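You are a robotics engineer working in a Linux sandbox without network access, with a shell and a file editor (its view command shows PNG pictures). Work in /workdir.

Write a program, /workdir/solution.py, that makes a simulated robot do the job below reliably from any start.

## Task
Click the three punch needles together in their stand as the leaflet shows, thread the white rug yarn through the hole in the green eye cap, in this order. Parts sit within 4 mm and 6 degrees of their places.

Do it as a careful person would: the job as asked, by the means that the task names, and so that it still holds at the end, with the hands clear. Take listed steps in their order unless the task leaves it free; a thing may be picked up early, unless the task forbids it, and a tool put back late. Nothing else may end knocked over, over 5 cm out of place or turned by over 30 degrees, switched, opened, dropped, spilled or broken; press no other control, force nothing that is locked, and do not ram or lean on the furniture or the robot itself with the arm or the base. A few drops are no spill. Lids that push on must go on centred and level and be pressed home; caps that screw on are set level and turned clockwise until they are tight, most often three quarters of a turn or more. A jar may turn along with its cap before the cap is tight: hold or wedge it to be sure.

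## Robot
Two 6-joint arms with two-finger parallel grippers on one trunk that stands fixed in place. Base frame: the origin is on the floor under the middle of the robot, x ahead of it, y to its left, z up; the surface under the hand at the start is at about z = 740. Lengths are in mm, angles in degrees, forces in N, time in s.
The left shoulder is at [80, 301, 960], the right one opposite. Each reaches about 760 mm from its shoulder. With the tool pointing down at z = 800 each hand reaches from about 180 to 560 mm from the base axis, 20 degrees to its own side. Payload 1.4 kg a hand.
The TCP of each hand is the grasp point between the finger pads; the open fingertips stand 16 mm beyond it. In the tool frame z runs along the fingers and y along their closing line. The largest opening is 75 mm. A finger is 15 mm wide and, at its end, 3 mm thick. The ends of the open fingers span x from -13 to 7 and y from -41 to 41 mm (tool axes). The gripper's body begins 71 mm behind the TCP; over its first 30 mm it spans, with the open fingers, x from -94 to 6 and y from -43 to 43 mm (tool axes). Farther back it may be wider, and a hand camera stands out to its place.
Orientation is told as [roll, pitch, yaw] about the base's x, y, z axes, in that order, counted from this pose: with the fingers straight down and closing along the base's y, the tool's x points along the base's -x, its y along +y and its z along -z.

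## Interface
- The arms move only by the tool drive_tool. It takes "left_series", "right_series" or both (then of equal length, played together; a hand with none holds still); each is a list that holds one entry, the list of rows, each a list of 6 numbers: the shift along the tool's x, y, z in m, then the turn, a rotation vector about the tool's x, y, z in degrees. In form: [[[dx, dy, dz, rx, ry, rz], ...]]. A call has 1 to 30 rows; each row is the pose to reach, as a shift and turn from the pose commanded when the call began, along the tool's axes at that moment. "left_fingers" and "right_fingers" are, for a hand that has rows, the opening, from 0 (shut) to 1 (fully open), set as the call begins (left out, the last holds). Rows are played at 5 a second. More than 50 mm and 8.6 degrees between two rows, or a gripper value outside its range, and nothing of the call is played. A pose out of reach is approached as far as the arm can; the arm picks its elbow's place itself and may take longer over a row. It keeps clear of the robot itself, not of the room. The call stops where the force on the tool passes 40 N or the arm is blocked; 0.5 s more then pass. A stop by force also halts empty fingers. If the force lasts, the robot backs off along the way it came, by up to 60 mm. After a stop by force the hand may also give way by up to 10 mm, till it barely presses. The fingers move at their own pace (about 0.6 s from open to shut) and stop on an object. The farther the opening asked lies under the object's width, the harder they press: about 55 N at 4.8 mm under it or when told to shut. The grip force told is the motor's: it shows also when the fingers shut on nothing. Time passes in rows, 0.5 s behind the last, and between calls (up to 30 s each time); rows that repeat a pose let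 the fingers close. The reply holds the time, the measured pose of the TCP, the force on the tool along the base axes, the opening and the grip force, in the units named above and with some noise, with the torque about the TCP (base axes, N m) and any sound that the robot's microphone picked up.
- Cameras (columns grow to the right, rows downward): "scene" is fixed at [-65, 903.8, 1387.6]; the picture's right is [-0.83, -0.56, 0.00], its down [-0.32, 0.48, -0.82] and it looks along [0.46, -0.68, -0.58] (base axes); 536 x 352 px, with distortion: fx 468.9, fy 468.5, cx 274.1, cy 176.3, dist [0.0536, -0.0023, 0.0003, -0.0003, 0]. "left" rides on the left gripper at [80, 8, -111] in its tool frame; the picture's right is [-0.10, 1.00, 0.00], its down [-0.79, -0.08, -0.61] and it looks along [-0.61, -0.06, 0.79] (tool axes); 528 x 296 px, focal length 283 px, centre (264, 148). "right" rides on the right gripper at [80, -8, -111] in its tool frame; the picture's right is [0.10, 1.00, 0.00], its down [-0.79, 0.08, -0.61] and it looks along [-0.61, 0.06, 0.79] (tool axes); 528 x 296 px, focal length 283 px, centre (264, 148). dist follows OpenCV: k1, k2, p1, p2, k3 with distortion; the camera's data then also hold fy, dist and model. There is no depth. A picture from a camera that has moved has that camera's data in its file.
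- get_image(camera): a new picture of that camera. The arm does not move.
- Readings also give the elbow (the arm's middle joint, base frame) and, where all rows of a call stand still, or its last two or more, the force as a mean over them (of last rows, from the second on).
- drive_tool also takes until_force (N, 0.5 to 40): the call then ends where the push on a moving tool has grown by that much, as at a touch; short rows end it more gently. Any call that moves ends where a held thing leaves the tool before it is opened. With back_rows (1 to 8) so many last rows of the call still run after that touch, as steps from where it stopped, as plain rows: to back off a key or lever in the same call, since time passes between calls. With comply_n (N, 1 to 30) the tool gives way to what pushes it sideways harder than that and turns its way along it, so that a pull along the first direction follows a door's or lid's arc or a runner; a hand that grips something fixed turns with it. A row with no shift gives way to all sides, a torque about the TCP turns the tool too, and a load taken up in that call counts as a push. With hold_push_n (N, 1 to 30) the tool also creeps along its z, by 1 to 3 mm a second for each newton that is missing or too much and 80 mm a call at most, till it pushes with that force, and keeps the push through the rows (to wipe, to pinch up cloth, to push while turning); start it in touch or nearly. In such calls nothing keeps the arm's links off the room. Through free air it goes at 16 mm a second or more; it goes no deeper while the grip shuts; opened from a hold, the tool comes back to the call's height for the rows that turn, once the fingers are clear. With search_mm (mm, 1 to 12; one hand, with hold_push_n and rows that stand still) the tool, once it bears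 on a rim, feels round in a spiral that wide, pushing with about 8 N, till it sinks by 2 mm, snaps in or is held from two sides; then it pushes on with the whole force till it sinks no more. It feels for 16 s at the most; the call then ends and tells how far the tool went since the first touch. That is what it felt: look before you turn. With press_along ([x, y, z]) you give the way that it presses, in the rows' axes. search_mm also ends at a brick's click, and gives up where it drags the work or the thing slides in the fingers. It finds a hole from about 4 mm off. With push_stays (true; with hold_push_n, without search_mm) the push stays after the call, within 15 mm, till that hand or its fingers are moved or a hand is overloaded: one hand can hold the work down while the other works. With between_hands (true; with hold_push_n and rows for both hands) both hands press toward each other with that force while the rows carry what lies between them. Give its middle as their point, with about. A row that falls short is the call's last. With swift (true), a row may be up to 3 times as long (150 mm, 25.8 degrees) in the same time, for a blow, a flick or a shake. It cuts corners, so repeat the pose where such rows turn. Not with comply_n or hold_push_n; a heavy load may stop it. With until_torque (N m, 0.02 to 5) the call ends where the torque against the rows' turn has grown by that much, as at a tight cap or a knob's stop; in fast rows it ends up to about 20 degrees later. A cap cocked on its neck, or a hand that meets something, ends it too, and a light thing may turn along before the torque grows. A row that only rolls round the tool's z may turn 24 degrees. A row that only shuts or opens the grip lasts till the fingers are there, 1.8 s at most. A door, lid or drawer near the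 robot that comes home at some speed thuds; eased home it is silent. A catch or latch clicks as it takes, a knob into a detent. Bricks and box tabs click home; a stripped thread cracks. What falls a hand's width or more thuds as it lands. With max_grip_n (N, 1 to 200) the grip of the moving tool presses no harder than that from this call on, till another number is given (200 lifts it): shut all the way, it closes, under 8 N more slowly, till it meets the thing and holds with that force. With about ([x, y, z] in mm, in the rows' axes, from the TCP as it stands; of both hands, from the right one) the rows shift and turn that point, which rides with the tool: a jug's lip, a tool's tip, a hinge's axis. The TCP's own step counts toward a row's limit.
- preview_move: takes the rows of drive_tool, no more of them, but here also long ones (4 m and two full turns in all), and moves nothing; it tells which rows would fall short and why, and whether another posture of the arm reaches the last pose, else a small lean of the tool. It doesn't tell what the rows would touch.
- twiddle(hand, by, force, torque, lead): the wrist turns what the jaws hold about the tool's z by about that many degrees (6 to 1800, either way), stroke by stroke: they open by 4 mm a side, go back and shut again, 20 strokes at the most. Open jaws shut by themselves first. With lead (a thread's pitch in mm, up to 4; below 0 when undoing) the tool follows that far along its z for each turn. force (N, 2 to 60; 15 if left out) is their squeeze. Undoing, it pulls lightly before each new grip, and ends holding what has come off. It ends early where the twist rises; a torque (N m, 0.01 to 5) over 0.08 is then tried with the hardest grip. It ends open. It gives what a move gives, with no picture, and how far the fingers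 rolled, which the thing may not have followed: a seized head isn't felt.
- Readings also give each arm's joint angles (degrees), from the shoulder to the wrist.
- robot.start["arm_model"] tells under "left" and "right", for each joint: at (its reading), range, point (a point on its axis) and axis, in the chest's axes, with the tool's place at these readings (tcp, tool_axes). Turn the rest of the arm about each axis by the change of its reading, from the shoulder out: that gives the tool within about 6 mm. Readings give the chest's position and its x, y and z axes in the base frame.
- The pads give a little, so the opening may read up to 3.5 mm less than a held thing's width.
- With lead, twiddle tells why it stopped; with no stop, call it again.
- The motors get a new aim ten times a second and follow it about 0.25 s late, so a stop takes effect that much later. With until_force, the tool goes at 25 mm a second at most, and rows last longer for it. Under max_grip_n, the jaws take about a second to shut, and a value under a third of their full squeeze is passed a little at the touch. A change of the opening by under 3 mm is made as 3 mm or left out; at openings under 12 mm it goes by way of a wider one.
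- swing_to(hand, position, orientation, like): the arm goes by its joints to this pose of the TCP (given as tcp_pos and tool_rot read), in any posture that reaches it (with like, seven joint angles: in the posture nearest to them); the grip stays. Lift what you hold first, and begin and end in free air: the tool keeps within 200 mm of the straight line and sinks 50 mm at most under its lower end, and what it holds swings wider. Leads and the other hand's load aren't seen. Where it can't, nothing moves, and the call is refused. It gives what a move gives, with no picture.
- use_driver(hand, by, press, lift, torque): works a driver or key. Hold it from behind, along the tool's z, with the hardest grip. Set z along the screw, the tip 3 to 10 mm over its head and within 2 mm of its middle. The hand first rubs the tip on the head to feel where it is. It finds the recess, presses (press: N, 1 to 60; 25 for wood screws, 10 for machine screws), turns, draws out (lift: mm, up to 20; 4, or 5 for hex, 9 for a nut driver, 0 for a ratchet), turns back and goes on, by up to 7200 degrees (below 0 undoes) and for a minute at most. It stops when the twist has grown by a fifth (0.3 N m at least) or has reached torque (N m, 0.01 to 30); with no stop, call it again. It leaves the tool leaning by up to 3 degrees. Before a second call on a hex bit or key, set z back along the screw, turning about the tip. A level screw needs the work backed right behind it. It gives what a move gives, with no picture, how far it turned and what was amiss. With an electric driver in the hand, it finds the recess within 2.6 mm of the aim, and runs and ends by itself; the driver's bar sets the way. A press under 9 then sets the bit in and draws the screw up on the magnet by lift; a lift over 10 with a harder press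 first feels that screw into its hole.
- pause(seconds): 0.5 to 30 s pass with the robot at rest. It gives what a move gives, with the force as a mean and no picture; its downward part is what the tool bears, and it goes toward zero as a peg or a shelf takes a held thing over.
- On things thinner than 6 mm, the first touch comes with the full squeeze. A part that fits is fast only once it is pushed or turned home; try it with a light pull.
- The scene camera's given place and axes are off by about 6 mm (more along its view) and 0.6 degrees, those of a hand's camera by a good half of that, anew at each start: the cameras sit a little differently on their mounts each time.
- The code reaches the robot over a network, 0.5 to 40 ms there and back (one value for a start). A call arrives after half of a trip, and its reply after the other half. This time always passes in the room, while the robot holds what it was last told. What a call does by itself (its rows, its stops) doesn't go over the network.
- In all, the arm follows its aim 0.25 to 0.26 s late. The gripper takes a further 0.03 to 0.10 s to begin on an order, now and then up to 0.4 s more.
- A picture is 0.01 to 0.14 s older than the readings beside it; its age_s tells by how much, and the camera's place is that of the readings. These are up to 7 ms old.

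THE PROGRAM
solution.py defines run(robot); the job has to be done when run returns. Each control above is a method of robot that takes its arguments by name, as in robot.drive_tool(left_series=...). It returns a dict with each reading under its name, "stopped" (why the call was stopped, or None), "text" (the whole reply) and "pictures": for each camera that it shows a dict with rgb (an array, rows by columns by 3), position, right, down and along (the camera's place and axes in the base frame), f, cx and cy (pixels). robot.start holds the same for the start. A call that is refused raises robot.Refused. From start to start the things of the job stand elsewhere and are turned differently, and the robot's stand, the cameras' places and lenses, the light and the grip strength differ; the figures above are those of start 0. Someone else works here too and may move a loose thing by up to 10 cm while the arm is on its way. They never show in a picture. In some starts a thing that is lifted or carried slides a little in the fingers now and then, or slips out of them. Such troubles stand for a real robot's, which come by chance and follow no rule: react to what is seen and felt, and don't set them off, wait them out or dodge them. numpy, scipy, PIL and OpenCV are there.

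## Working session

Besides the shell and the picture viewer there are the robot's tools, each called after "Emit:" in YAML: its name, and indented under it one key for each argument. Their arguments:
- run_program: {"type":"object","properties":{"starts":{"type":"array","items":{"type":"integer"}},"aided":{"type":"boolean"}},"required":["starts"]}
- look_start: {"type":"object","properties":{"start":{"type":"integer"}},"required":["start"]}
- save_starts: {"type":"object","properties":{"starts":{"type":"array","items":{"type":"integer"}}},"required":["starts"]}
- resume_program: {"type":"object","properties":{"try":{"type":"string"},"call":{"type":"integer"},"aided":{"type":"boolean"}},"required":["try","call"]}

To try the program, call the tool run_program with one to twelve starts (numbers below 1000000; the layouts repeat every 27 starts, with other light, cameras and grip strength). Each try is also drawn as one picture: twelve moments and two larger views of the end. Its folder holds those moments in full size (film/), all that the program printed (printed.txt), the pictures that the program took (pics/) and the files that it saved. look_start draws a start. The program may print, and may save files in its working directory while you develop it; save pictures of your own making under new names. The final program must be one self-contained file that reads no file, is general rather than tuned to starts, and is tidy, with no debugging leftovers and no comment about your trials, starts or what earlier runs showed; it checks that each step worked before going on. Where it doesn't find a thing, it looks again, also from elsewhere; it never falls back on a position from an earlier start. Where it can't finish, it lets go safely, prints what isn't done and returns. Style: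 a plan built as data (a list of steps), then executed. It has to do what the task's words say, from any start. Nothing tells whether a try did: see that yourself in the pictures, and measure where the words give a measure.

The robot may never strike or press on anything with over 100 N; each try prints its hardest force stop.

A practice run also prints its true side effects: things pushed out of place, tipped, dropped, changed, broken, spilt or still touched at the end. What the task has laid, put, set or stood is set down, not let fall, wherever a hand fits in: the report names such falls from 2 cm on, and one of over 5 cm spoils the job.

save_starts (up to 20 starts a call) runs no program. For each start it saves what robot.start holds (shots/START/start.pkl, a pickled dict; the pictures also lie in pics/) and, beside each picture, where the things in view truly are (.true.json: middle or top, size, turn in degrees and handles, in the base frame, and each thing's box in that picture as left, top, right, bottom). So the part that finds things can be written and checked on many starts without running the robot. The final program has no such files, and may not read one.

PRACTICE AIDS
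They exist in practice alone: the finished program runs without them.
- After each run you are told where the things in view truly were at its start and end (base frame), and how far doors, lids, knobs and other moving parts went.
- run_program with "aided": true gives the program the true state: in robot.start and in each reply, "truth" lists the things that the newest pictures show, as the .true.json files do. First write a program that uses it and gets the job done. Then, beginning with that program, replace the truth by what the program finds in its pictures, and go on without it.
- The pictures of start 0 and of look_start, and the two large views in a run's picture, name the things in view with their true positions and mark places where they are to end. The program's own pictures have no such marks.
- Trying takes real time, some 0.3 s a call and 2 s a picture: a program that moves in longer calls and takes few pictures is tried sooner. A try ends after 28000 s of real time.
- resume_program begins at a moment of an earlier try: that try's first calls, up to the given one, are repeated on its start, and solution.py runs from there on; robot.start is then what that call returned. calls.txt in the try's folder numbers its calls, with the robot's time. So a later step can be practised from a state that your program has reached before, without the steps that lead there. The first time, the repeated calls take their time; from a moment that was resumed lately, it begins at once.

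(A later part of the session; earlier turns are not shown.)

```bash
cd /workdir && cat src/p0_head.py src/p4_things.py src/p2_room.py src/p5_belief.py
```

```text
"""Click three punch needles together in their stand and thread the green one."""

import itertools
import math
from contextlib import contextmanager
from dataclasses import dataclass, replace

import cv2
import numpy as np
from scipy import ndimage
from scipy.linalg import block_diag
from scipy.sparse.csgraph import dijkstra
from scipy.spatial import ConvexHull
from scipy.spatial.transform import Rotation
# ---------------------------------------------------------------- the things of the job

STAND_SIZE = np.array([240.0, 90.0, 46.0])
STAND_TOP = TABLE + STAND_SIZE[2]
BLOCK_SIZE = np.array([160.0, 48.0, 40.0])
HOLES = {"red": (-75.0, 8.0), "blue": (0.0, 8.0), "green": (75.0, 8.0)}
NEEDLE = {"red": 27.0, "blue": 31.0, "green": 34.0}
KINDS = ("point", "handle", "cap")
EYE_CENTRE, EYE_RADIUS = 13.0, 5.5
EYED = "green cap"


@dataclass
class Thing:
    """A rigid thing: what the cameras look for and the room it takes; its z is up when assembled."""
    name: str
    kind: str
    colour: str
    drums: list
    stages: np.ndarray = None

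    def shape(self, place):
        if self.stages is None:
            return Box(place @ at(z=-STAND_SIZE[2] / 2), STAND_SIZE)
        return Lathe(place, self.stages)

    def middles(self):
        return np.array([(*drum.at, (drum.low + drum.high) / 2) for drum in self.drums])

    def trace(self, picture, place, span, shapes=()):
        own = [] if self.stages is None else [Lathe(place, self.stages + [0.4, -0.4, -0.8])]
        return Edges(picture, place, self.drums, span, [*shapes, *own])

    def lowest(self, place):
        """The height of its lowest point."""
        rise = place[..., 2, 2, None]
        low, high, radius = self.stages.T
        return place[..., 2, 3] + (np.minimum(low * rise, high * rise) - radius * np.sqrt(1.000001 - rise**2)).min(-1)


def make_part(kind, colour):
    if kind == "point":
        tip = -7 - NEEDLE[colour]
        drums = [Drum(colour, -6.8, 6.8, 7.6), Drum("grey", tip + 2, -8, 1.5, "rod"), Drum("grey", 8, 16, 3, "rod")]
        stages = [(tip, -7, 1.5), (-7, 7, 8), (7, 17, 3)]
    elif kind == "handle":
        drums = [Drum(colour, -6.5, 9.5, 9.8, "band"), Drum(colour, -36.5, -32.3, 14.4, "band", slants=(48, 180))]
        stages = [(-45, -40, 7), (-40, -36.5, 11), (-36.5, -32.3, 14.4), (-32.3, -26, 11), (-26, -6.5, 8.6),
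                  (-6.5, 9.5, 9.8), (9.5, 31, 8.4), (31, 38, 11.5), (38, 45, 5)]
    else:
        drums = [Drum(colour, -6.2, 6.2, 12.1, bevel=1)]
        stages = [(-6.5, 6.5, 12), (6.5, 19.5, 1.5)]
    return Thing(f"{colour} {kind}", kind, colour, drums, np.array(stages, float))


PARTS = {part.name: part for part in (make_part(kind, colour) for kind in KINDS for colour in COLOURS)}
STAND = Thing("stand", "stand", "", [Drum(colour, 0, 0, radius, "disc", HOLES[colour], bare=bare) for colour in COLOURS
                                     for radius, bare in ((18, False), (9, True))])
THINGS = {"stand": STAND, **PARTS}


def part_balls(part, place):
    """Balls that cover a part."""
    balls = []
    for low, high, radius in part.stages:
        inset = min(radius, (high - low) / 2)
        for z in np.linspace(low + inset, high - inset, 1 + int((high - low) / 7)):
            if radius < 1.6 * inset:
                balls.append((0, 0, z, radius))
            else:
                balls += [(*heading(a)[:2] * (radius - inset), z, inset) for a in range(0, 360, 45)]
    balls = np.array(balls, float)
    return np.column_stack([carry(place, balls[:, :3]), balls[:, 3]])


def eye_roll(picture, place, colour):
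    """The roll that turns a cap's x along the hole of its eye; unlike yarn, the ring ends before the cap's rim."""
    rgb = cv2.GaussianBlur(picture.rgb, (0, 0), 0.5)
    steel = np.clip(1.2 - 2.2 * (rgb.max(-1) - rgb.min(-1)) / (rgb.max(-1) + 25), 0, 1) - picture.likeness(colour)
    ring = EYE_CENTRE * UP + EYE_RADIUS * heading(np.arange(-50.0, 231, 10))[:, [2, 0, 1]]
    ends = np.array([(0, y, EYE_CENTRE - 3) for y in both_ways(8.3, 9.4, 10.5)])
    rolls, shifts = np.arange(-90.0, 90, 1.5), np.array(list(itertools.product(np.linspace(-1.2, 1.2, 5), repeat=2)))
    scores = sum(weight * lookup(steel, picture.project(carry(rolled(place, rolls), points)) + shifts[:, None, None]).mean(-1)
                 for points, weight in ((ring, 1), (ring + [2.6, 0, 0], -0.25), (ring - [2.6, 0, 0], -0.25), (ends, -0.4)))
    return rolls[ndimage.gaussian_filter1d(scores.max(0), 2, mode="wrap").argmax()]
# ---------------------------------------------------------------- clearance

@dataclass
class Box:
    place: np.ndarray
    size: np.ndarray

    def distance(self, points):
        d = np.abs((points - pos(self.place)) @ rot(self.place)) - np.asarray(self.size) / 2
        return norm(np.maximum(d, 0)) + np.minimum(d.max(-1), 0)

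    def bounds(self):
        return pos(self.place), norm(np.asarray(self.size)) / 2

    def hides(self, eyes, points):
        """Whether it stands between each of some eyes and each of some points."""
        eyes, points = carry(inverse(self.place), eyes)[:, None], carry(inverse(self.place), points)
        near, far = ((side * self.size - eyes) / (points - eyes + 1e-9) for side in (-0.5, 0.5))
        return np.minimum(near, far).max(-1) < np.minimum(np.maximum(near, far).min(-1), 1)


@dataclass
class Rod:
    start: np.ndarray
    end: np.ndarray
    radius: float

    def distance(self, points):
        along = self.end - self.start
        t = np.clip((points - self.start) @ along / max(along @ along, 1e-9), 0, 1)
        return norm(points - self.start - t[..., None] * along) - self.radius

    def bounds(self):
        return (self.start + self.end) / 2, norm(self.end - self.start) / 2 + self.radius


@dataclass
class Lathe:
    """A stack of cylinders (low, high, radius) about the z of its place."""
    place: np.ndarray
    stages: np.ndarray

    def distance(self, points):
        local = (points - pos(self.place)) @ rot(self.place)
        low, high, radius = self.stages.T
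        out = np.hypot(local[..., :1], local[..., 1:2]) - radius
        along = np.maximum(low - local[..., 2:], local[..., 2:] - high)
        return (np.hypot(np.maximum(out, 0), np.maximum(along, 0)) + np.minimum(np.maximum(out, along), 0)).min(-1)

    def bounds(self):
        return pos(self.place), math.hypot(np.abs(self.stages[:, :2]).max(), self.stages[:, 2].max())


FINGER_SECTIONS = (  # z, least and greatest x, thickness
    (15.2, -8.3, 5.8, 2.6), (9, -12.5, 6.3, 3.4), (1, -18, 6.8, 4.4), (-7, -23, 7.3, 5.4), (-15, -28, 7.6, 6.5),
    (-26, -36, 7.6, 11.3), (-40, -46, 7.6, 17.3), (-52, -66, 7.6, 22), (-62, -94, 7.6, 23))


def gripper_balls(hand, gap):
    """Balls (x, y, z, radius) that outline the gripper in its tool frame."""
    balls = []
    for z, back, front, thick in FINGER_SECTIONS:
        for x in np.linspace(back, front, 2 + int((front - back) / (10 if z > -20 else 20))):
            balls += [(x, s * (gap / 2 + y), z, 0) for s in (-1, 1) for y in (0, thick)]
    for x, y in itertools.product((-82, -57, -31, -6), (-31, -10, 10, 31)):
        balls += [(x, y, -74, 13), (x, y, -88, 13)]
    balls += [(-44, 0, z, 31) for z in (-115, -145, -175)]
    balls += [(x, 8 * SIDE[hand], -115, 7) for x in (0, 20, 40, 60)]
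    balls += [(88, 8 * SIDE[hand], -121, 22)]
    return np.array(balls, float)


def link_balls(hand, q):
    """Centres and radii of balls that outline the arm's links, from the wrist to the shoulder."""
    shoulder, elbow, pitch, wrist, link, _ = arm_chain(hand, q)
    centres = [wrist + spin(link, [x, 0, 0]) for x in (45.0, 75.0)] + [wrist, (wrist + pitch) / 2, pitch]
    centres += [pitch + f * (elbow - pitch) for f in (0.2, 0.4, 0.6, 0.8, 1)]
    centres += [shoulder + f * (elbow - shoulder) for f in (0.75, 0.5)]
    return np.stack(centres, -2), np.array([42.0, 42, 38, 38, 46, 42, 42, 44, 50, 60, 45, 45])


def arm_shapes(hand, q, tool, gap):
    """An arm as an obstacle to the other one."""
    shoulder, elbow, pitch, wrist, link, _ = arm_chain(hand, q)
    camera = carry(tool, [88, 8 * SIDE[hand], -121])
    return [Rod(shoulder, elbow, 55), Rod(elbow, pitch, 56), Rod(pitch, wrist, 46),
            Rod(wrist, wrist + spin(link, [70.0, 0, 0]), 46), Rod(wrist, carry(tool, [-44, 0, -120]), 33),
            Rod(carry(tool, [-20, 0, -115]), camera, 8), Rod(camera, camera, 22)] + finger_boxes(tool, gap)


def finger_boxes(tool, gap):
    boxes = [Box(tool @ at(-44, 0, -80), np.array([100, max(86, gap + 46), 38]))]
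    for (z0, *_), (z1, back, front, thick) in zip(FINGER_SECTIONS, FINGER_SECTIONS[1:]):
        size = np.array([front - back, gap + 2 * thick, z0 - z1])
        boxes.append(Box(tool @ at((back + front) / 2, 0, (z0 + z1) / 2), size))
    return boxes


TRUNK = [Box(at(z=817), np.array([320.0, 870, 66])), *(Rod(arm_base(hand) - 120 * UP, arm_base(hand), 50) for hand in HANDS)]


def clearance(points, radii, obstacles, reach=60.0):
    """Distance of each ball to the obstacles, up to reach."""
    flat = points.reshape(-1, 3)
    room, sizes = np.full(len(flat), float(reach)), np.resize(radii, len(flat))
    squares = np.sum(flat**2, -1)
    for shape in obstacles:
        centre, size = shape.bounds()
        near = squares - 2 * flat @ centre + centre @ centre < (size + reach + sizes) ** 2
        if near.any():
            room[near] = np.minimum(room[near], shape.distance(flat[near]) - sizes[near])
    return room.reshape(points.shape[:-1])


def body_room(hand, q, balls):
    """How far an arm with these balls at its hand stays from the robot's trunk and its own upper arm."""
    shoulder, elbow, *_, tool = arm_chain(hand, q)
    links, radii = link_balls(hand, q)
    balls = balls[(balls[:, 3] > 0) | (np.arange(len(balls)) % 5 == 0)]
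    points, radii = np.concatenate([carry(tool, balls[:, :3]), links[..., :-2, :]], -2), np.append(balls[:, 3], radii[:-2])
    way, along = (points - shoulder[..., None, :])[..., :-6, :], unit(elbow - shoulder)[..., None, :]
    beside = norm(way - np.clip(np.sum(way * along, -1, keepdims=True), 0, UPPER_ARM) * along) - radii[:-6] - 55
    return np.minimum(clearance(points, radii, TRUNK, 30).min(-1), beside.min(-1))
# ---------------------------------------------------------------- estimating where everything is

ARM_ERRORS = {  # mean and spread of what makes a tool lie off its reading
    "base": ((0, 0, -3, 0, -0.9, 0), (12, 5, 5, 0.5, 0.5, 0.5)),
    "zero": ((0, 0, 0, 0, 0, 0), (0.6, 0.6, 0.5, 2.6, 2, 2.6)),
    "bend": ((0, 0.03, 0.04, 0.4, 0.6, 0.07), (0.001, 0.03, 0.03, 0.25, 0.25, 0.1)),
    "flange": ((0.7, 0.1, -0.5, 0, 0.1, 0), (0.8, 0.6, 0.8, 0.25, 0.25, 0.2)),
    "stretch": ((-2, 0, 0, 0, 0, 0), (4, 0.01, 1.3, 0.01, 0.25, 0.01)),
    "drift": ((0, 0, 0, 0, 0, 0), (0.4, 0.4, 0.4, 0.08, 0.08, 0.08)),
}
SCENE_SPREAD = (8, 8, 12, 0.8, 0.8, 0.8)


class Belief:
    """One Gaussian over the errors of the arms and the scene camera and the places of the things."""

    def __init__(self, scene_told, mounts):
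        self.mean, self.cov = np.zeros(0), np.zeros((0, 0))
        self.slots, self.frames, self.mounts = {}, {}, mounts
        self.reset_arms()
        self.put("scene", scene_told, SCENE_SPREAD)

    def reset_arms(self, flange_doubt=0.0):
        for hand, (error, (mean, spread)) in itertools.product(HANDS, ARM_ERRORS.items()):
            self.renew((hand, error), spread, mean)
        for hand in HANDS:
            self.loosen((hand, "flange"), np.repeat([flange_doubt, 0], 3))

    def error(self, hand, kind, x=None):
        return (self.mean if x is None else x)[..., self.slots[hand, kind]]

    def renew(self, key, spread, mean=0.0):
        if key not in self.slots:
            self.slots[key] = slice(len(self.mean), len(self.mean) + 6)
            self.mean, self.cov = np.append(self.mean, np.zeros(6)), block_diag(self.cov, np.eye(6))
        slot = self.slots[key]
        self.mean[slot] = mean
        self.cov[slot, :] = self.cov[:, slot] = 0
        self.cov[slot, slot] = np.diag(np.square(spread))

    def put(self, name, relative, spread, parent=None):
        """Start afresh on a thing, at a pose in the frame of its parent: the base, a hand or a thing."""
        self.frames[name] = parent, relative
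        self.renew(name, spread)

    def loosen(self, key, spread):
        self.cov[self.slots[key], self.slots[key]] += np.diag(np.square(spread))

    def roll(self, name, degrees):
        """Turn the frame of a round thing about its own axis."""
        (parent, relative), slot, R = self.frames[name], self.slots[name], about(2, degrees)
        self.frames[name] = parent, relative @ pose(R, np.zeros(3))
        change = block_diag(R.T, R.T)
        self.mean[slot] = change @ self.mean[slot]
        self.cov[slot, :] = change @ self.cov[slot, :]
        self.cov[:, slot] = self.cov[:, slot] @ change.T

    def travel(self, hand, degrees):
        """An arm's local error fades as it moves on."""
        keep, slot = math.exp(-degrees / 60), self.slots[hand, "drift"]
        self.mean[slot] *= keep
        self.cov[slot, :] *= keep
        self.cov[:, slot] *= keep
        self.loosen((hand, "drift"), np.multiply(ARM_ERRORS["drift"][1], math.sqrt(1 - keep**2)))

    def tool(self, hand, q, x=None):
        """The true pose of a tool at joint angles q."""
        base, zero, bend, flange, stretch, drift = (self.error(hand, kind, x) for kind in ARM_ERRORS)
        foot, plane = at(*arm_base(hand)), about(2, -SIDE[hand] * q[..., 0])
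        bent = forward(hand, q + zero + bend * weight_torques(hand, q))
        tool = foot @ nudge(base) @ inverse(foot) @ bent @ nudge(flange + drift)
        stretch = stretch * np.exp((35 - np.maximum(q[..., 2:3], 28)) / 15)
        return pose(turn(spin(plane, stretch[..., 3:])) @ rot(tool), pos(tool) + spin(plane, stretch[..., :3]))

    def relative(self, name, x=None):
        return self.frames[name][1] @ nudge((self.mean if x is None else x)[..., self.slots[name]])

    def place(self, name, postures, x=None, known=None):
        known = {} if known is None else known
        if name not in known:
            if name in HANDS:
                known[name] = self.tool(name, postures[name], x)
            elif self.frames[name][0] is None:
                known[name] = self.relative(name, x)
            else:
                known[name] = self.place(self.frames[name][0], postures, x, known) @ self.relative(name, x)
        return known[name]

    def camera(self, picture, x=None, known=None):
        return self.place(picture.camera, picture.postures, x, known) @ self.mounts.get(picture.camera, np.eye(4))

    def trials(self, x):
        return x + 1e-3 * np.vstack([np.zeros(len(x)), np.eye(len(x))])

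    def spread_between(self, poses):
        """Covariance of a nudge of the first pose, given the poses of all trial states."""
        J = offset_of(poses[0], poses[1:]).T / 1e-3
        return J @ self.cov @ J.T

    def doubts(self, picture, names):
        """For each thing, the covariance of its pose as seen from the picture's camera."""
        x, known = self.trials(self.mean), {}
        back = inverse(self.camera(picture, x, known))
        return {name: self.spread_between(back @ self.place(name, picture.postures, x, known)) for name in names}

    def absorb(self, views, shake=0.3, rounds=2):
        """Take in pictures with their sightings; shake scales the error that each picture has on its own."""
        size, x = len(self.mean), self.mean.copy()
        prior = np.linalg.inv(self.cov)
        own = shake * np.array(ARM_ERRORS["drift"][1])
        shakes = np.zeros((len(views), 6))
        for turn_number in range(rounds):
            H, g, eliminated = prior.copy(), prior @ (self.mean - x), []
            for (picture, sightings), now in zip(views, shakes):
                trial, known = self.trials(np.concatenate([x, now])), {}
                back = inverse(self.camera(picture, trial, known) @ nudge(trial[:, size:] * own))
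                A, b = block_diag(np.zeros((size, size)), np.eye(6)), np.concatenate([np.zeros(size), -now])
                for name, sighting in sightings.items():
                    r = sighting.residuals(back @ self.place(name, picture.postures, trial, known))
                    J = (r[1:] - r[0]).T / 1e-3
                    weight = 1 / (1 + r[0] @ r[0] / 30) if turn_number > rounds // 2 - 1 else 1.0
                    A, b = A + weight * J.T @ J, b - weight * J.T @ r[0]
                solved = np.linalg.solve(A[size:, size:], np.column_stack([A[size:, :size], b[size:]]))
                H += A[:size, :size] - A[:size, size:] @ solved[:, :size]
                g += b[:size] - A[:size, size:] @ solved[:, size]
                eliminated.append(solved)
            step = np.linalg.solve(H, g)
            x += step
            shakes += [solved[:, size] - solved[:, :size] @ step for solved in eliminated]
        self.mean, self.cov = x, np.linalg.inv((H + H.T) / 2)
        for (picture, _), now in zip(views, shakes):
            picture.place = self.camera(picture) @ nudge(now * own)
```

```bash
cd /workdir && cat src/p6_arm.py src/p7_cell.py
```

```text
# ---------------------------------------------------------------- moving an arm

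DEAD_BAND = np.array([0.25, 0.85, 0.48, 0.46, 0.39, 0.39])  # degrees by which friction holds a joint off its aim
PLAY = np.array([0.19, 0.06, 0.02, 0.04, 0.08, 0.08])  # degrees of slack behind the motor
SCATTER = np.array([0.12, 0.2, 0.15, 0.18, 0.12, 0.12])  # degrees by which a short step of a joint misses
STRICT, LAX = np.array([1, 1, 0.6, 0.7, 0.7, 0.5]), np.array([1, 1, 1, 0.1, 0.1, 0.1])  # weights on shift and turn
STIFFNESS = np.radians([75.0, 75, 75, 15, 11, 11])  # N m for each degree
FULL_GAP = 75.0


class Trouble(Exception):
    """A step did not work out; undone names what has to be done over because of that."""

    def __init__(self, words, undone=None):
        super().__init__(words)
        self.undone = undone


class Arm:
    """Drives one arm along true paths, making up for the friction and slack of its joints."""

    def __init__(self, robot, hand, belief):
        self.robot, self.hand, self.belief = robot, hand, belief
        self.slack, self.snaps, self.bumps, self.grip = np.zeros(6), 0, [], None
        self.read(robot.start)
        self.aim = self.motor.copy()
        self.opening = self.gap

    def read(self, reply):
        def reading(name):
            return reply[f"{self.hand}_{name}"]

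        self.told = pose(told_rotation(reading("tool_rot")), reading("tcp_pos"))
        self.motor = np.delete(reading("joint angles"), 2)
        self.sharpen(self.told)
        self.gap = reading("finger_gap")
        self.force = np.array(reply.get(f"{self.hand}_mean force") or reading("ft_force"))
        self.torque = np.array(reading("ft_torque"))
        self.text = reply["text"]
        self.snaps += "snap" in str(reply.get("heard"))

    def sharpen(self, told):
        """A told pose gives the joint angles more finely than their own readings."""
        exact = solve_joints(self.hand, told)
        if np.all(np.abs(exact - self.motor) < 0.6):
            self.motor = exact

    @property
    def q(self):
        return self.motor - self.slack

    @property
    def tool(self):
        return self.belief.tool(self.hand, self.q)

    def joints_for(self, T, near=None):
        """Joint angles that put the true tool at poses T; NaN where there are none."""
        q = np.broadcast_to(self.q if near is None else near, T.shape[:-2] + (6,))
        for _ in range(4):
            found = solve_joints(self.hand, T @ inverse(self.belief.tool(self.hand, q)) @ forward(self.hand, q))
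            q = np.where(np.isnan(found), q, found)
        return found

    def send(self, aims, **options):
        """Play joint aims as rows, with more between those that lie too far apart."""
        aims = np.vstack([self.aim, aims])
        steps = offset_of(forward(self.hand, aims[:-1]), forward(self.hand, aims[1:]))
        counts = 1 + np.maximum(norm(steps[:, :3]) / 44, norm(steps[:, 3:]) / 7.6).astype(int)
        aims = np.vstack([np.linspace(a, b, count + 1)[1:] for a, b, count in zip(aims, aims[1:], counts)])
        for rows in np.split(aims, range(30, len(aims), 30)):
            before = self.motor
            moves = offset_of(forward(self.hand, self.aim), forward(self.hand, rows)) * [1e-3, 1e-3, 1e-3, 1, 1, 1]
            reply = self.robot.drive_tool(**{f"{self.hand}_series": [moves.tolist()]}, **options)
            self.read(reply)
            self.slack = np.clip(self.slack + self.motor - before, -PLAY, PLAY)
            self.belief.travel(self.hand, np.abs(self.motor - before).sum())
            self.aim = rows[-1].copy()
            if reply["stopped"] or "out of reach" in self.text:
                self.aim = self.motor.copy()
                self.bumps.append(self.tool)
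                raise Trouble(f"the {self.hand} arm stopped short")

    def follow(self, path, free=True, **options):
        """Take the joints through a path, a row for each of its points; free says that it ends in free air."""
        for begin in range(0, len(path), 29):
            lead = np.clip(self.aim - self.q, -DEAD_BAND - PLAY, DEAD_BAND + PLAY)
            turning, run, aims = self.q, np.zeros(6), []
            for q in path[begin:begin + 29]:
                step = np.where(np.abs(q - turning) > 0.03, q - turning, 0)
                lead = np.where(step != 0, np.sign(step) * (DEAD_BAND + PLAY), lead)
                run = np.where(step * run < 0, step, run + step)
                turning = turning + step
                aims.append(turning + lead)
            self.send(np.array(aims + aims[-1:]), **options)
            self.slack = np.where(np.abs(run) > 0.6, np.sign(run) * PLAY, self.slack)
            if begin + 29 >= len(path):
                self.come_to_rest()
            if free and norm(self.force) < 8:
                off = self.motor + (np.abs(run) > 0.6) * np.sign(run) * DEAD_BAND - self.aim
                usual = np.where(np.abs(run) > 0.6, 0.3, DEAD_BAND + 0.3)
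                self.aim += off - np.clip(off, -usual, usual)

    def paced(self, path, pace):
        """Rows along a finely divided joint path, easing in and out; pace is the longest step in mm."""
        tools = forward(self.hand, path)
        steps = offset_of(tools[:-1], tools[1:])
        effort = np.max([norm(steps[:, :3]) / pace, norm(steps[:, 3:]) / min(5.8, 0.4 * pace),
                         np.abs(np.diff(path, axis=0)).max(-1) / 8], 0)
        done = np.concatenate([[0], np.cumsum(effort + 1e-9)])
        count = int(done[-1] + 1.5) + 1
        speed = np.minimum(1, np.minimum(np.arange(count) + 0.8, np.arange(count)[::-1] + 0.8) / 2)
        marks = np.cumsum(speed) / speed.sum() * done[-1]
        return np.column_stack([np.interp(marks, done, angles) for angles in path.T])

    def swing(self, stations, pace=32.0):
        """Go by the joints through the given postures."""
        rows, last = [], self.q
        for q in stations:
            rows.append(self.paced(np.linspace(last, q, 24), pace))
            last = q
        self.follow(np.vstack(rows))

    def slide(self, *goals, pace=12.0, **options):
        """Take the tool along straight lines through true poses."""
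        rows, last = [], self.tool
        for goal in goals:
            path = self.joints_for(blend(last, goal, np.linspace(0, 1, 16)))
            if not joint_room(path[1:]).min() > -1.5:
                raise Trouble(f"the {self.hand} arm cannot reach along that line")
            rows.append(self.paced(path, pace))
            last = goal
        self.follow(np.vstack(rows), **options)

    def miss(self, goal, point):
        """The shift of a point of the tool and the turn, in base axes, that are still missing to a true pose."""
        return np.concatenate([carry(goal, point) - carry(self.tool, point), turn_of(rot(goal) @ rot(self.tool).T)])

    def rates(self, point):
        """Shift of a point of the tool (mm) and turn (degrees) in base axes for a degree of each joint."""
        J = jacobian(self.hand, self.q)
        lever = spin(rot(self.tool), point)
        return np.vstack([np.radians(1000 * J[:3] + np.cross(J[3:].T, lever).T), J[3:]])

    def creep(self, goal, point=(0, 0, 0), weights=STRICT, rows=1):
        """One short step toward a true pose, by as few joints as will do, since each one that moves adds scatter."""
        J, miss = self.rates(point) * weights[:, None], self.miss(goal, point) * weights
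        used = np.array(list(itertools.product((0, 1), repeat=6)))
        steps = np.linalg.pinv(J * used[:, None]) @ miss * used
        step = steps[np.argmin(norm(steps @ J.T - miss) ** 2 + used @ (SCATTER * norm(J.T)) ** 2)]
        way, lead = np.sign(step), self.aim - self.motor
        lead = np.where(way * lead > 0.6 * DEAD_BAND, lead, way * DEAD_BAND)
        taut = np.where(step != 0, self.q + way * PLAY + lead, self.aim)
        if step.any():
            self.send(np.linspace(taut + step, taut, rows)[::-1])

    def settle(self, goal, point=(0, 0, 0), within=0.6, weights=STRICT, give=0.0):
        """Creep on until a point of the tool is where a true pose has it; each try is content with a little less.

        Where the tool bears on something, the pose rises by up to give.
        """
        for allowed in within + 0.07 * np.arange(16):
            if norm(self.miss(goal, point) * weights * [1, 1, 1, 0.6, 0.6, 0.6]) < allowed:
                break
            if give > 0 and self.force[2] > 6:
                goal, give = shifted(goal, 1.2 * UP), give - 1.2
            self.creep(goal, point, weights)
            if norm(self.force) > 12 and norm(self.miss(goal, point)[:3]) > 2.5:
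                self.bumps.append(self.tool)
                raise Trouble(f"something is in the way of the {self.hand} hand")

    def lean(self, force, goal, point):
        """One step toward pressing straight down with a force at a point of the tool, which keeps the goal's attitude."""
        J = self.rates(point)
        torque = np.degrees(J[:3].T @ np.clip(self.force - force * UP, -5, 5)) / 1000
        upright = np.linalg.solve(J, self.miss(goal, point) * [0.3, 0.3, 0, 0.5, 0.5, 0.5])
        aims = np.linspace(self.aim, self.aim + 0.7 * torque / STIFFNESS + upright, 4)
        self.send(aims[[1, 2, 3, 3, 3, 3]])

    def hold_still(self, rows=3, **options):
        self.send(np.tile(self.aim, (rows, 1)), **options)

    def come_to_rest(self):
        """A stretched arm goes on swaying after a move."""
        for _ in range(4 if self.q[2] < 48 else 0):
            before = self.motor
            self.hold_still(2)
            if np.abs(self.motor - before).max() < 0.4:
                break

    def set_fingers(self, opening, **options):
        self.opening = opening
        self.hold_still(1, **{f"{self.hand}_fingers": float(np.clip(opening / FULL_GAP, 0, 1))}, **options)
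# ---------------------------------------------------------------- the work place: arms, cameras and what is known

PARK = np.array([-55.0, -10, 110, 70, 90, 0])
UNSURVEYED = [Box(at(700, 200, TABLE), np.array([1100, 1600, 170])),
              Box(pose(about(1, -54), [740, 200, 873]), np.array([440, 800, 60])),
              Box(at(900, 200, 880), np.array([300, 800, 280]))]


class Cell:
    def __init__(self, robot):
        self.robot = robot
        first = {name: Picture(data, name) for name, data in robot.start["pictures"].items()}
        self.belief = Belief(first["scene"].told, {})
        self.arms = {hand: Arm(robot, hand, self.belief) for hand in HANDS}
        self.told_mounts = {hand: inverse(self.arms[hand].told) @ first[hand].told for hand in HANDS}
        self.belief.mounts.update(self.told_mounts)
        self.furniture = {"unsurveyed": UNSURVEYED}
        self.last_seen, self.span, self.border, self.stand_misses = {}, None, 0.0, 0
        self.yarn = None  # its line on the table, from the free end on
        self.yarn_hand = self.pinch = self.held = None  # who holds it, how, and the shape of the end before the fingers
        self.threaded = None  # the direction in which it passes through the eye
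        self.rng = np.random.default_rng(0)

    @property
    def postures(self):
        return {hand: arm.q for hand, arm in self.arms.items()}

    def known(self):
        return [name for name in THINGS if name in self.belief.frames]

    def place(self, name):
        return self.belief.place(name, self.postures)

    def parent(self, name):
        return self.belief.frames[name][0]

    def held_by(self, hand):
        return [name for name in self.known() if self.parent(name) == hand]

    def borne_by(self, name):
        return [other for other in self.known() if self.parent(other) == name]

    def forget(self, name):
        """Give up a part's place, and the places of those on it."""
        for other in self.borne_by(name):
            self.forget(other)
        self.last_seen[name] = pos(self.place(name))
        del self.belief.frames[name]

    def thing(self, name):
        """A thing with those of its features that the parts put together leave in sight."""
        thing = THINGS[name]
        if name == "stand":
            filled = [PARTS[point].colour for point in self.borne_by(name)]
            return replace(thing, drums=[drum for drum in thing.drums if not drum.bare or drum.colour not in filled])
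        if thing.kind == "point" and self.place(name)[2, 2] > 0.9:
            stub = [Drum(thing.colour, 7, 17, 3, slants=(0, 36), bare=True)]
            drums = [replace(drum, slants=(40, 180)) for drum in thing.drums] + [Drum(thing.colour, 7, 7, 7.4, "disc", slants=(0, 40))]
            return replace(thing, drums=[] if self.borne_by(name) else stub if self.parent(name) == "stand" else drums)
        return thing

    def shape(self, name):
        return THINGS[name].shape(self.place(name))

    def shapes(self, skip=()):
        """The things and the furniture, as obstacles."""
        things = [self.shape(name) for name in self.known() if name not in skip]
        return things + [shape for name, shapes in self.furniture.items() if name not in skip for shape in shapes]

    @contextmanager
    def supposing(self, shapes):
        """Count some more shapes as obstacles for a while."""
        self.furniture["supposed"] = shapes
        try:
            yield
        finally:
            del self.furniture["supposed"]

    def screens(self):
        """The furniture that can hide a part from a camera."""
        return self.furniture.get("point block", []) + self.furniture.get("leaflet", [])[:1]

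    def arm_shapes(self, hand):
        arm = self.arms[hand]
        return arm_shapes(hand, arm.q, arm.tool, arm.gap)

    def obstacles(self, hand):
        return self.shapes(self.held_by(hand)) + self.arm_shapes(OTHER[hand])

    def hand_balls(self, hand):
        """The gripper and what it holds."""
        balls = [gripper_balls(hand, self.arms[hand].gap)]
        balls += [part_balls(THINGS[name], self.belief.relative(name)) for name in self.held_by(hand)]
        return np.vstack(balls)

    def arm_balls(self, hand, q, balls):
        """Centres and radii of the balls of a hand and its arm."""
        links, radii = link_balls(hand, q)
        return np.concatenate([carry(self.belief.tool(hand, q), balls[:, :3]), links], -2), np.append(balls[:, 3], radii)

    def rooms(self, hand, q, obstacles, balls, reach):
        """How far each ball of the hand and the arm stays from the table, the trunk and the obstacles."""
        points, radii = self.arm_balls(hand, q, balls)
        rooms = np.minimum(clearance(points, radii, obstacles, reach), points[..., 2] - radii - TABLE)
        rooms[..., -1] = np.minimum(rooms[..., -1], 2 * body_room(hand, q, balls))
        return rooms

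    def room(self, hand, q, obstacles, balls=None, reach=40.0):
        return self.rooms(hand, q, obstacles, self.hand_balls(hand) if balls is None else balls, reach).min(-1)

    def route(self, hand, goal, margin=22.0):
        """Postures that lead an arm to goal by straight joint moves, or None."""
        arm, obstacles, balls = self.arms[hand], self.obstacles(hand), self.hand_balls(hand)
        ends = np.array([arm.q, goal])
        tight = self.room(hand, ends, obstacles, balls)

        def free(a, b):
            way = np.linspace(a, b, 4 + int(np.abs(a - b) @ [0.5, 0.5, 0.4, 0.25, 0.2, 0.1]))
            gone = np.abs(way[:, None] - ends) @ [1, 1, 0.8, 0.5, 0.4, 0.2]
            needed = np.minimum(margin, (np.minimum(0.8 * tight, tight) - 0.5 + 0.7 * gone).min(-1))
            return np.all(self.room(hand, way, obstacles, balls, margin + 1) >= needed)

        if free(*ends):
            return [goal]
        tools = self.belief.tool(hand, ends)
        lifts = self.rng.uniform([-120, -60, 30], [30, 60, 220], (30, 1, 3))
        mixed = ends[0] + self.rng.uniform(-0.1, 1.1, (120, 6)) * (ends[1] - ends[0])
        extra = np.vstack([arm.joints_for(shifted(tools, lifts)).reshape(-1, 6),
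                           mixed + self.rng.normal([0, -20, 0, 5, 0, 0], [8, 18, 20, 20, 12, 10], (120, 6))])
        extra = extra[joint_room(extra) > 2]
        nodes = np.vstack([ends, extra[self.room(hand, extra, obstacles, balls, margin + 6) > margin + 5]])
        costs, checked = norm((nodes[:, None] - nodes) * [1, 1, 1, 0.7, 0.6, 0.4]) + 8, set()
        for _ in range(150):
            previous = dijkstra(costs, indices=0, return_predecessors=True)[1]
            if previous[1] < 0:
                break
            chain = [1]
            while chain[0] != 0:
                chain.insert(0, previous[chain[0]])
            for a, b in zip(chain, chain[1:]):
                if (a, b) not in checked and not free(nodes[a], nodes[b]):
                    costs[a, b] = costs[b, a] = 0
                    break
                checked.add((a, b))
            else:
                return list(nodes[chain[1:]])
        return None

    def go(self, hand, goal, pace=32.0):
        """Take an arm to a posture round everything that is known."""
        if not joint_room(goal) > -1.5:
            raise Trouble(f"the {hand} arm cannot reach there")
        if not self.get_to(hand, goal, pace):
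            raise Trouble(f"no free way for the {hand} arm")

    def get_to(self, hand, goal, pace=32.0):
        """The same, but tells whether there was a way."""
        if np.abs(goal - self.arms[hand].q).max() < 0.5:
            return True
        if stations := self.route(hand, goal) or self.route(hand, goal, 10.0):
            self.arms[hand].swing(stations, pace)
        return bool(stations)

    def park(self, hand):
        if np.abs(self.arms[hand].q - PARK).max() > 3:
            self.go(hand, PARK)

    def snap(self, camera):
        picture = Picture(self.robot.get_image(camera=camera)["pictures"][camera], camera)
        if camera in HANDS:
            self.arms[camera].sharpen(picture.told @ inverse(self.told_mounts[camera]))
            picture.gap = self.arms[camera].gap
        picture.postures = self.postures
        self.situate(picture)
        return picture

    def situate(self, picture):
        picture.place = self.belief.camera(picture)
        if picture.camera in HANDS:
            picture.screens = gripper_screens(self.belief.mounts[picture.camera], picture.gap)

    def viewpoints(self, hand, targets, distances, slants, count, obstacles, margin=25.0):
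        """Random free postures in which a hand's camera has a target in the clear upper middle of its view."""
        draw = self.rng.uniform
        slant = np.radians(draw(*slants, count))[:, None]
        ways = heading(draw(0, 360, count)) * np.sin(slant) - UP * np.cos(slant)
        aims = np.atleast_2d(targets)[self.rng.integers(len(np.atleast_2d(targets)), size=count)]
        cameras = pose(frame_along(ways) @ about(2, draw(0, 360, count)) @ about(0, -11),
                       aims - ways * np.exp(draw(*np.log(distances), count))[:, None])
        tools = cameras @ inverse(self.belief.mounts[hand])
        q = self.arms[hand].joints_for(tools[joint_room(solve_joints(hand, tools)) > 0][:4000])
        q = q[joint_room(q) > 6]
        q = q[self.room(hand, q, obstacles, reach=margin + 1) > margin]
        return q, self.belief.tool(hand, q) @ self.belief.mounts[hand]

    def check_stand(self, misses=2):
        if self.stand_misses >= misses:
            raise Trouble("the stand is not where it was", "stand")

    def bring_camera(self, target, slants, hands, rate, keep_off=()):
        """Bring a camera close to a spot, with a free line of sight; gives its hand, or None.

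        rate weighs the lines of sight. With both hands to choose from, the other one is parked.
        """
        offers = []
        for hand in hands:
            parked = arm_shapes(OTHER[hand], PARK, self.belief.tool(OTHER[hand], PARK), FULL_GAP)
            obstacles = self.shapes() + parked if len(hands) > 1 else self.obstacles(hand)
            q, cameras = self.viewpoints(hand, target, (115, 430), slants, 30000, obstacles, 20.0)
            apart = clearance(*self.arm_balls(hand, q, self.hand_balls(hand)), keep_off, 43).min(-1) > 42
            q, cameras = q[apart], cameras[apart]
            sights, distances = unit(target - pos(cameras)), norm(target - pos(cameras))
            lines = target - sights[:, None] * np.geomspace(35, 170, 12)[:, None]
            scores = np.clip(clearance(lines, 0, obstacles, 15).min(-1) / 12, 0.01, 1) * rate(sights) / distances
            scores *= np.minimum(joint_room(q) / 14, 1) / (1 + norm(q - self.arms[hand].q) / 500)
            offers += [(scores[k], hand, q[k]) for k in np.argsort(-scores)[:4]]
        for _, hand, q in sorted(offers, key=lambda offer: -offer[0]):
            if len(hands) > 1:
                self.park(OTHER[hand])
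            if self.get_to(hand, q):
                return hand
        return None

    def view(self, target, slants, hands=HANDS, rate=lambda sights: 1, keep_off=()):
        """Look at a spot from close by."""
        for angles in (slants, (0, 80)):
            if hand := self.bring_camera(target, angles, hands, rate, keep_off):
                return self.look(hand)
        raise Trouble("no camera can be brought near")

    def sight(self, picture, name, doubt, shapes, tipped=0):
        """Look for a thing's outline in a picture near where it is believed to be."""
        thing, guess = self.thing(name), self.belief.place(name, picture.postures) @ nudge([0, 0, 0, 0, tipped, 0])
        blur = 2.5 * math.sqrt(np.trace(doubt[:3, :3]) / 2) * picture.f[0] / norm(picture.local(pos(guess)))
        if blur > 6:
            guess = rough_fit(picture, guess, thing.drums, min(1.2 * blur, 24))
        width = np.clip(2 + blur, 3, 6)
        floor = np.diag(np.square([0.7, 0.7, 0.7, 0.7, 0.7, 0.7]))
        place, (edges,) = fit_outline(lambda place, span: [thing.trace(picture, place, span, shapes)], guess,
                                      np.linalg.inv(3 * doubt + floor), (width, max(width / 2, 2.5), 2))
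        return Sighting(edges, place)

    def sightings(self, picture, names=None):
        """What a picture confirms of the known things, and which it should show but does not."""
        known = self.known()
        places = {name: self.belief.place(name, picture.postures) for name in known}
        names = [name for name in names or known if self.thing(name).drums
                 and picture.shows(carry(places[name], THINGS[name].middles()), -15).any()
                 and norm(picture.local(pos(places[name]))) < 650]
        found, missed, other_hand = {}, [], OTHER[picture.camera]
        fixed = self.screens() + arm_shapes(
            other_hand, picture.postures[other_hand], self.belief.place(other_hand, picture.postures), self.arms[other_hand].gap)
        for name, doubt in self.belief.doubts(picture, names).items():
            shapes = [THINGS[other].shape(places[other]) for other in known if other != name]
            tips = (0, -14, 14) if self.parent(name) in HANDS and doubt[4, 4] > 36 else (0,)
            sighting = max((self.sight(picture, name, doubt, shapes + fixed, tipped) for tipped in tips),
                           key=lambda seen: seen.hits)
            r = sighting.residuals(inverse(picture.place) @ places[name])
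            surprise = r @ np.linalg.solve(sighting.root @ doubt @ sighting.root.T + np.eye(6), r)
            if sighting.hits >= max(10, 0.45 * sighting.looked) and surprise < 40:
                found[name] = sighting
            elif sighting.looked >= 20:
                missed.append(name)
        return found, missed

    def look(self, hand, new_hold=False):
        """Take a picture and learn from it; it keeps the names of what it found and missed.

        What the hand itself holds always looks the same to it, so that counts only once for each hold.
        """
        picture = self.snap(hand)
        picture.found, picture.missed = self.sightings(picture)
        if news := {name: seen for name, seen in picture.found.items() if new_hold or self.parent(name) != hand}:
            self.belief.absorb([(picture, news)], rounds=3)
        if any(self.parent(name) not in (None, *HANDS) or name == "stand" for name in picture.found):
            self.stand_misses = 0
        elif "stand" in picture.missed:
            self.stand_misses += 1
        return picture
```

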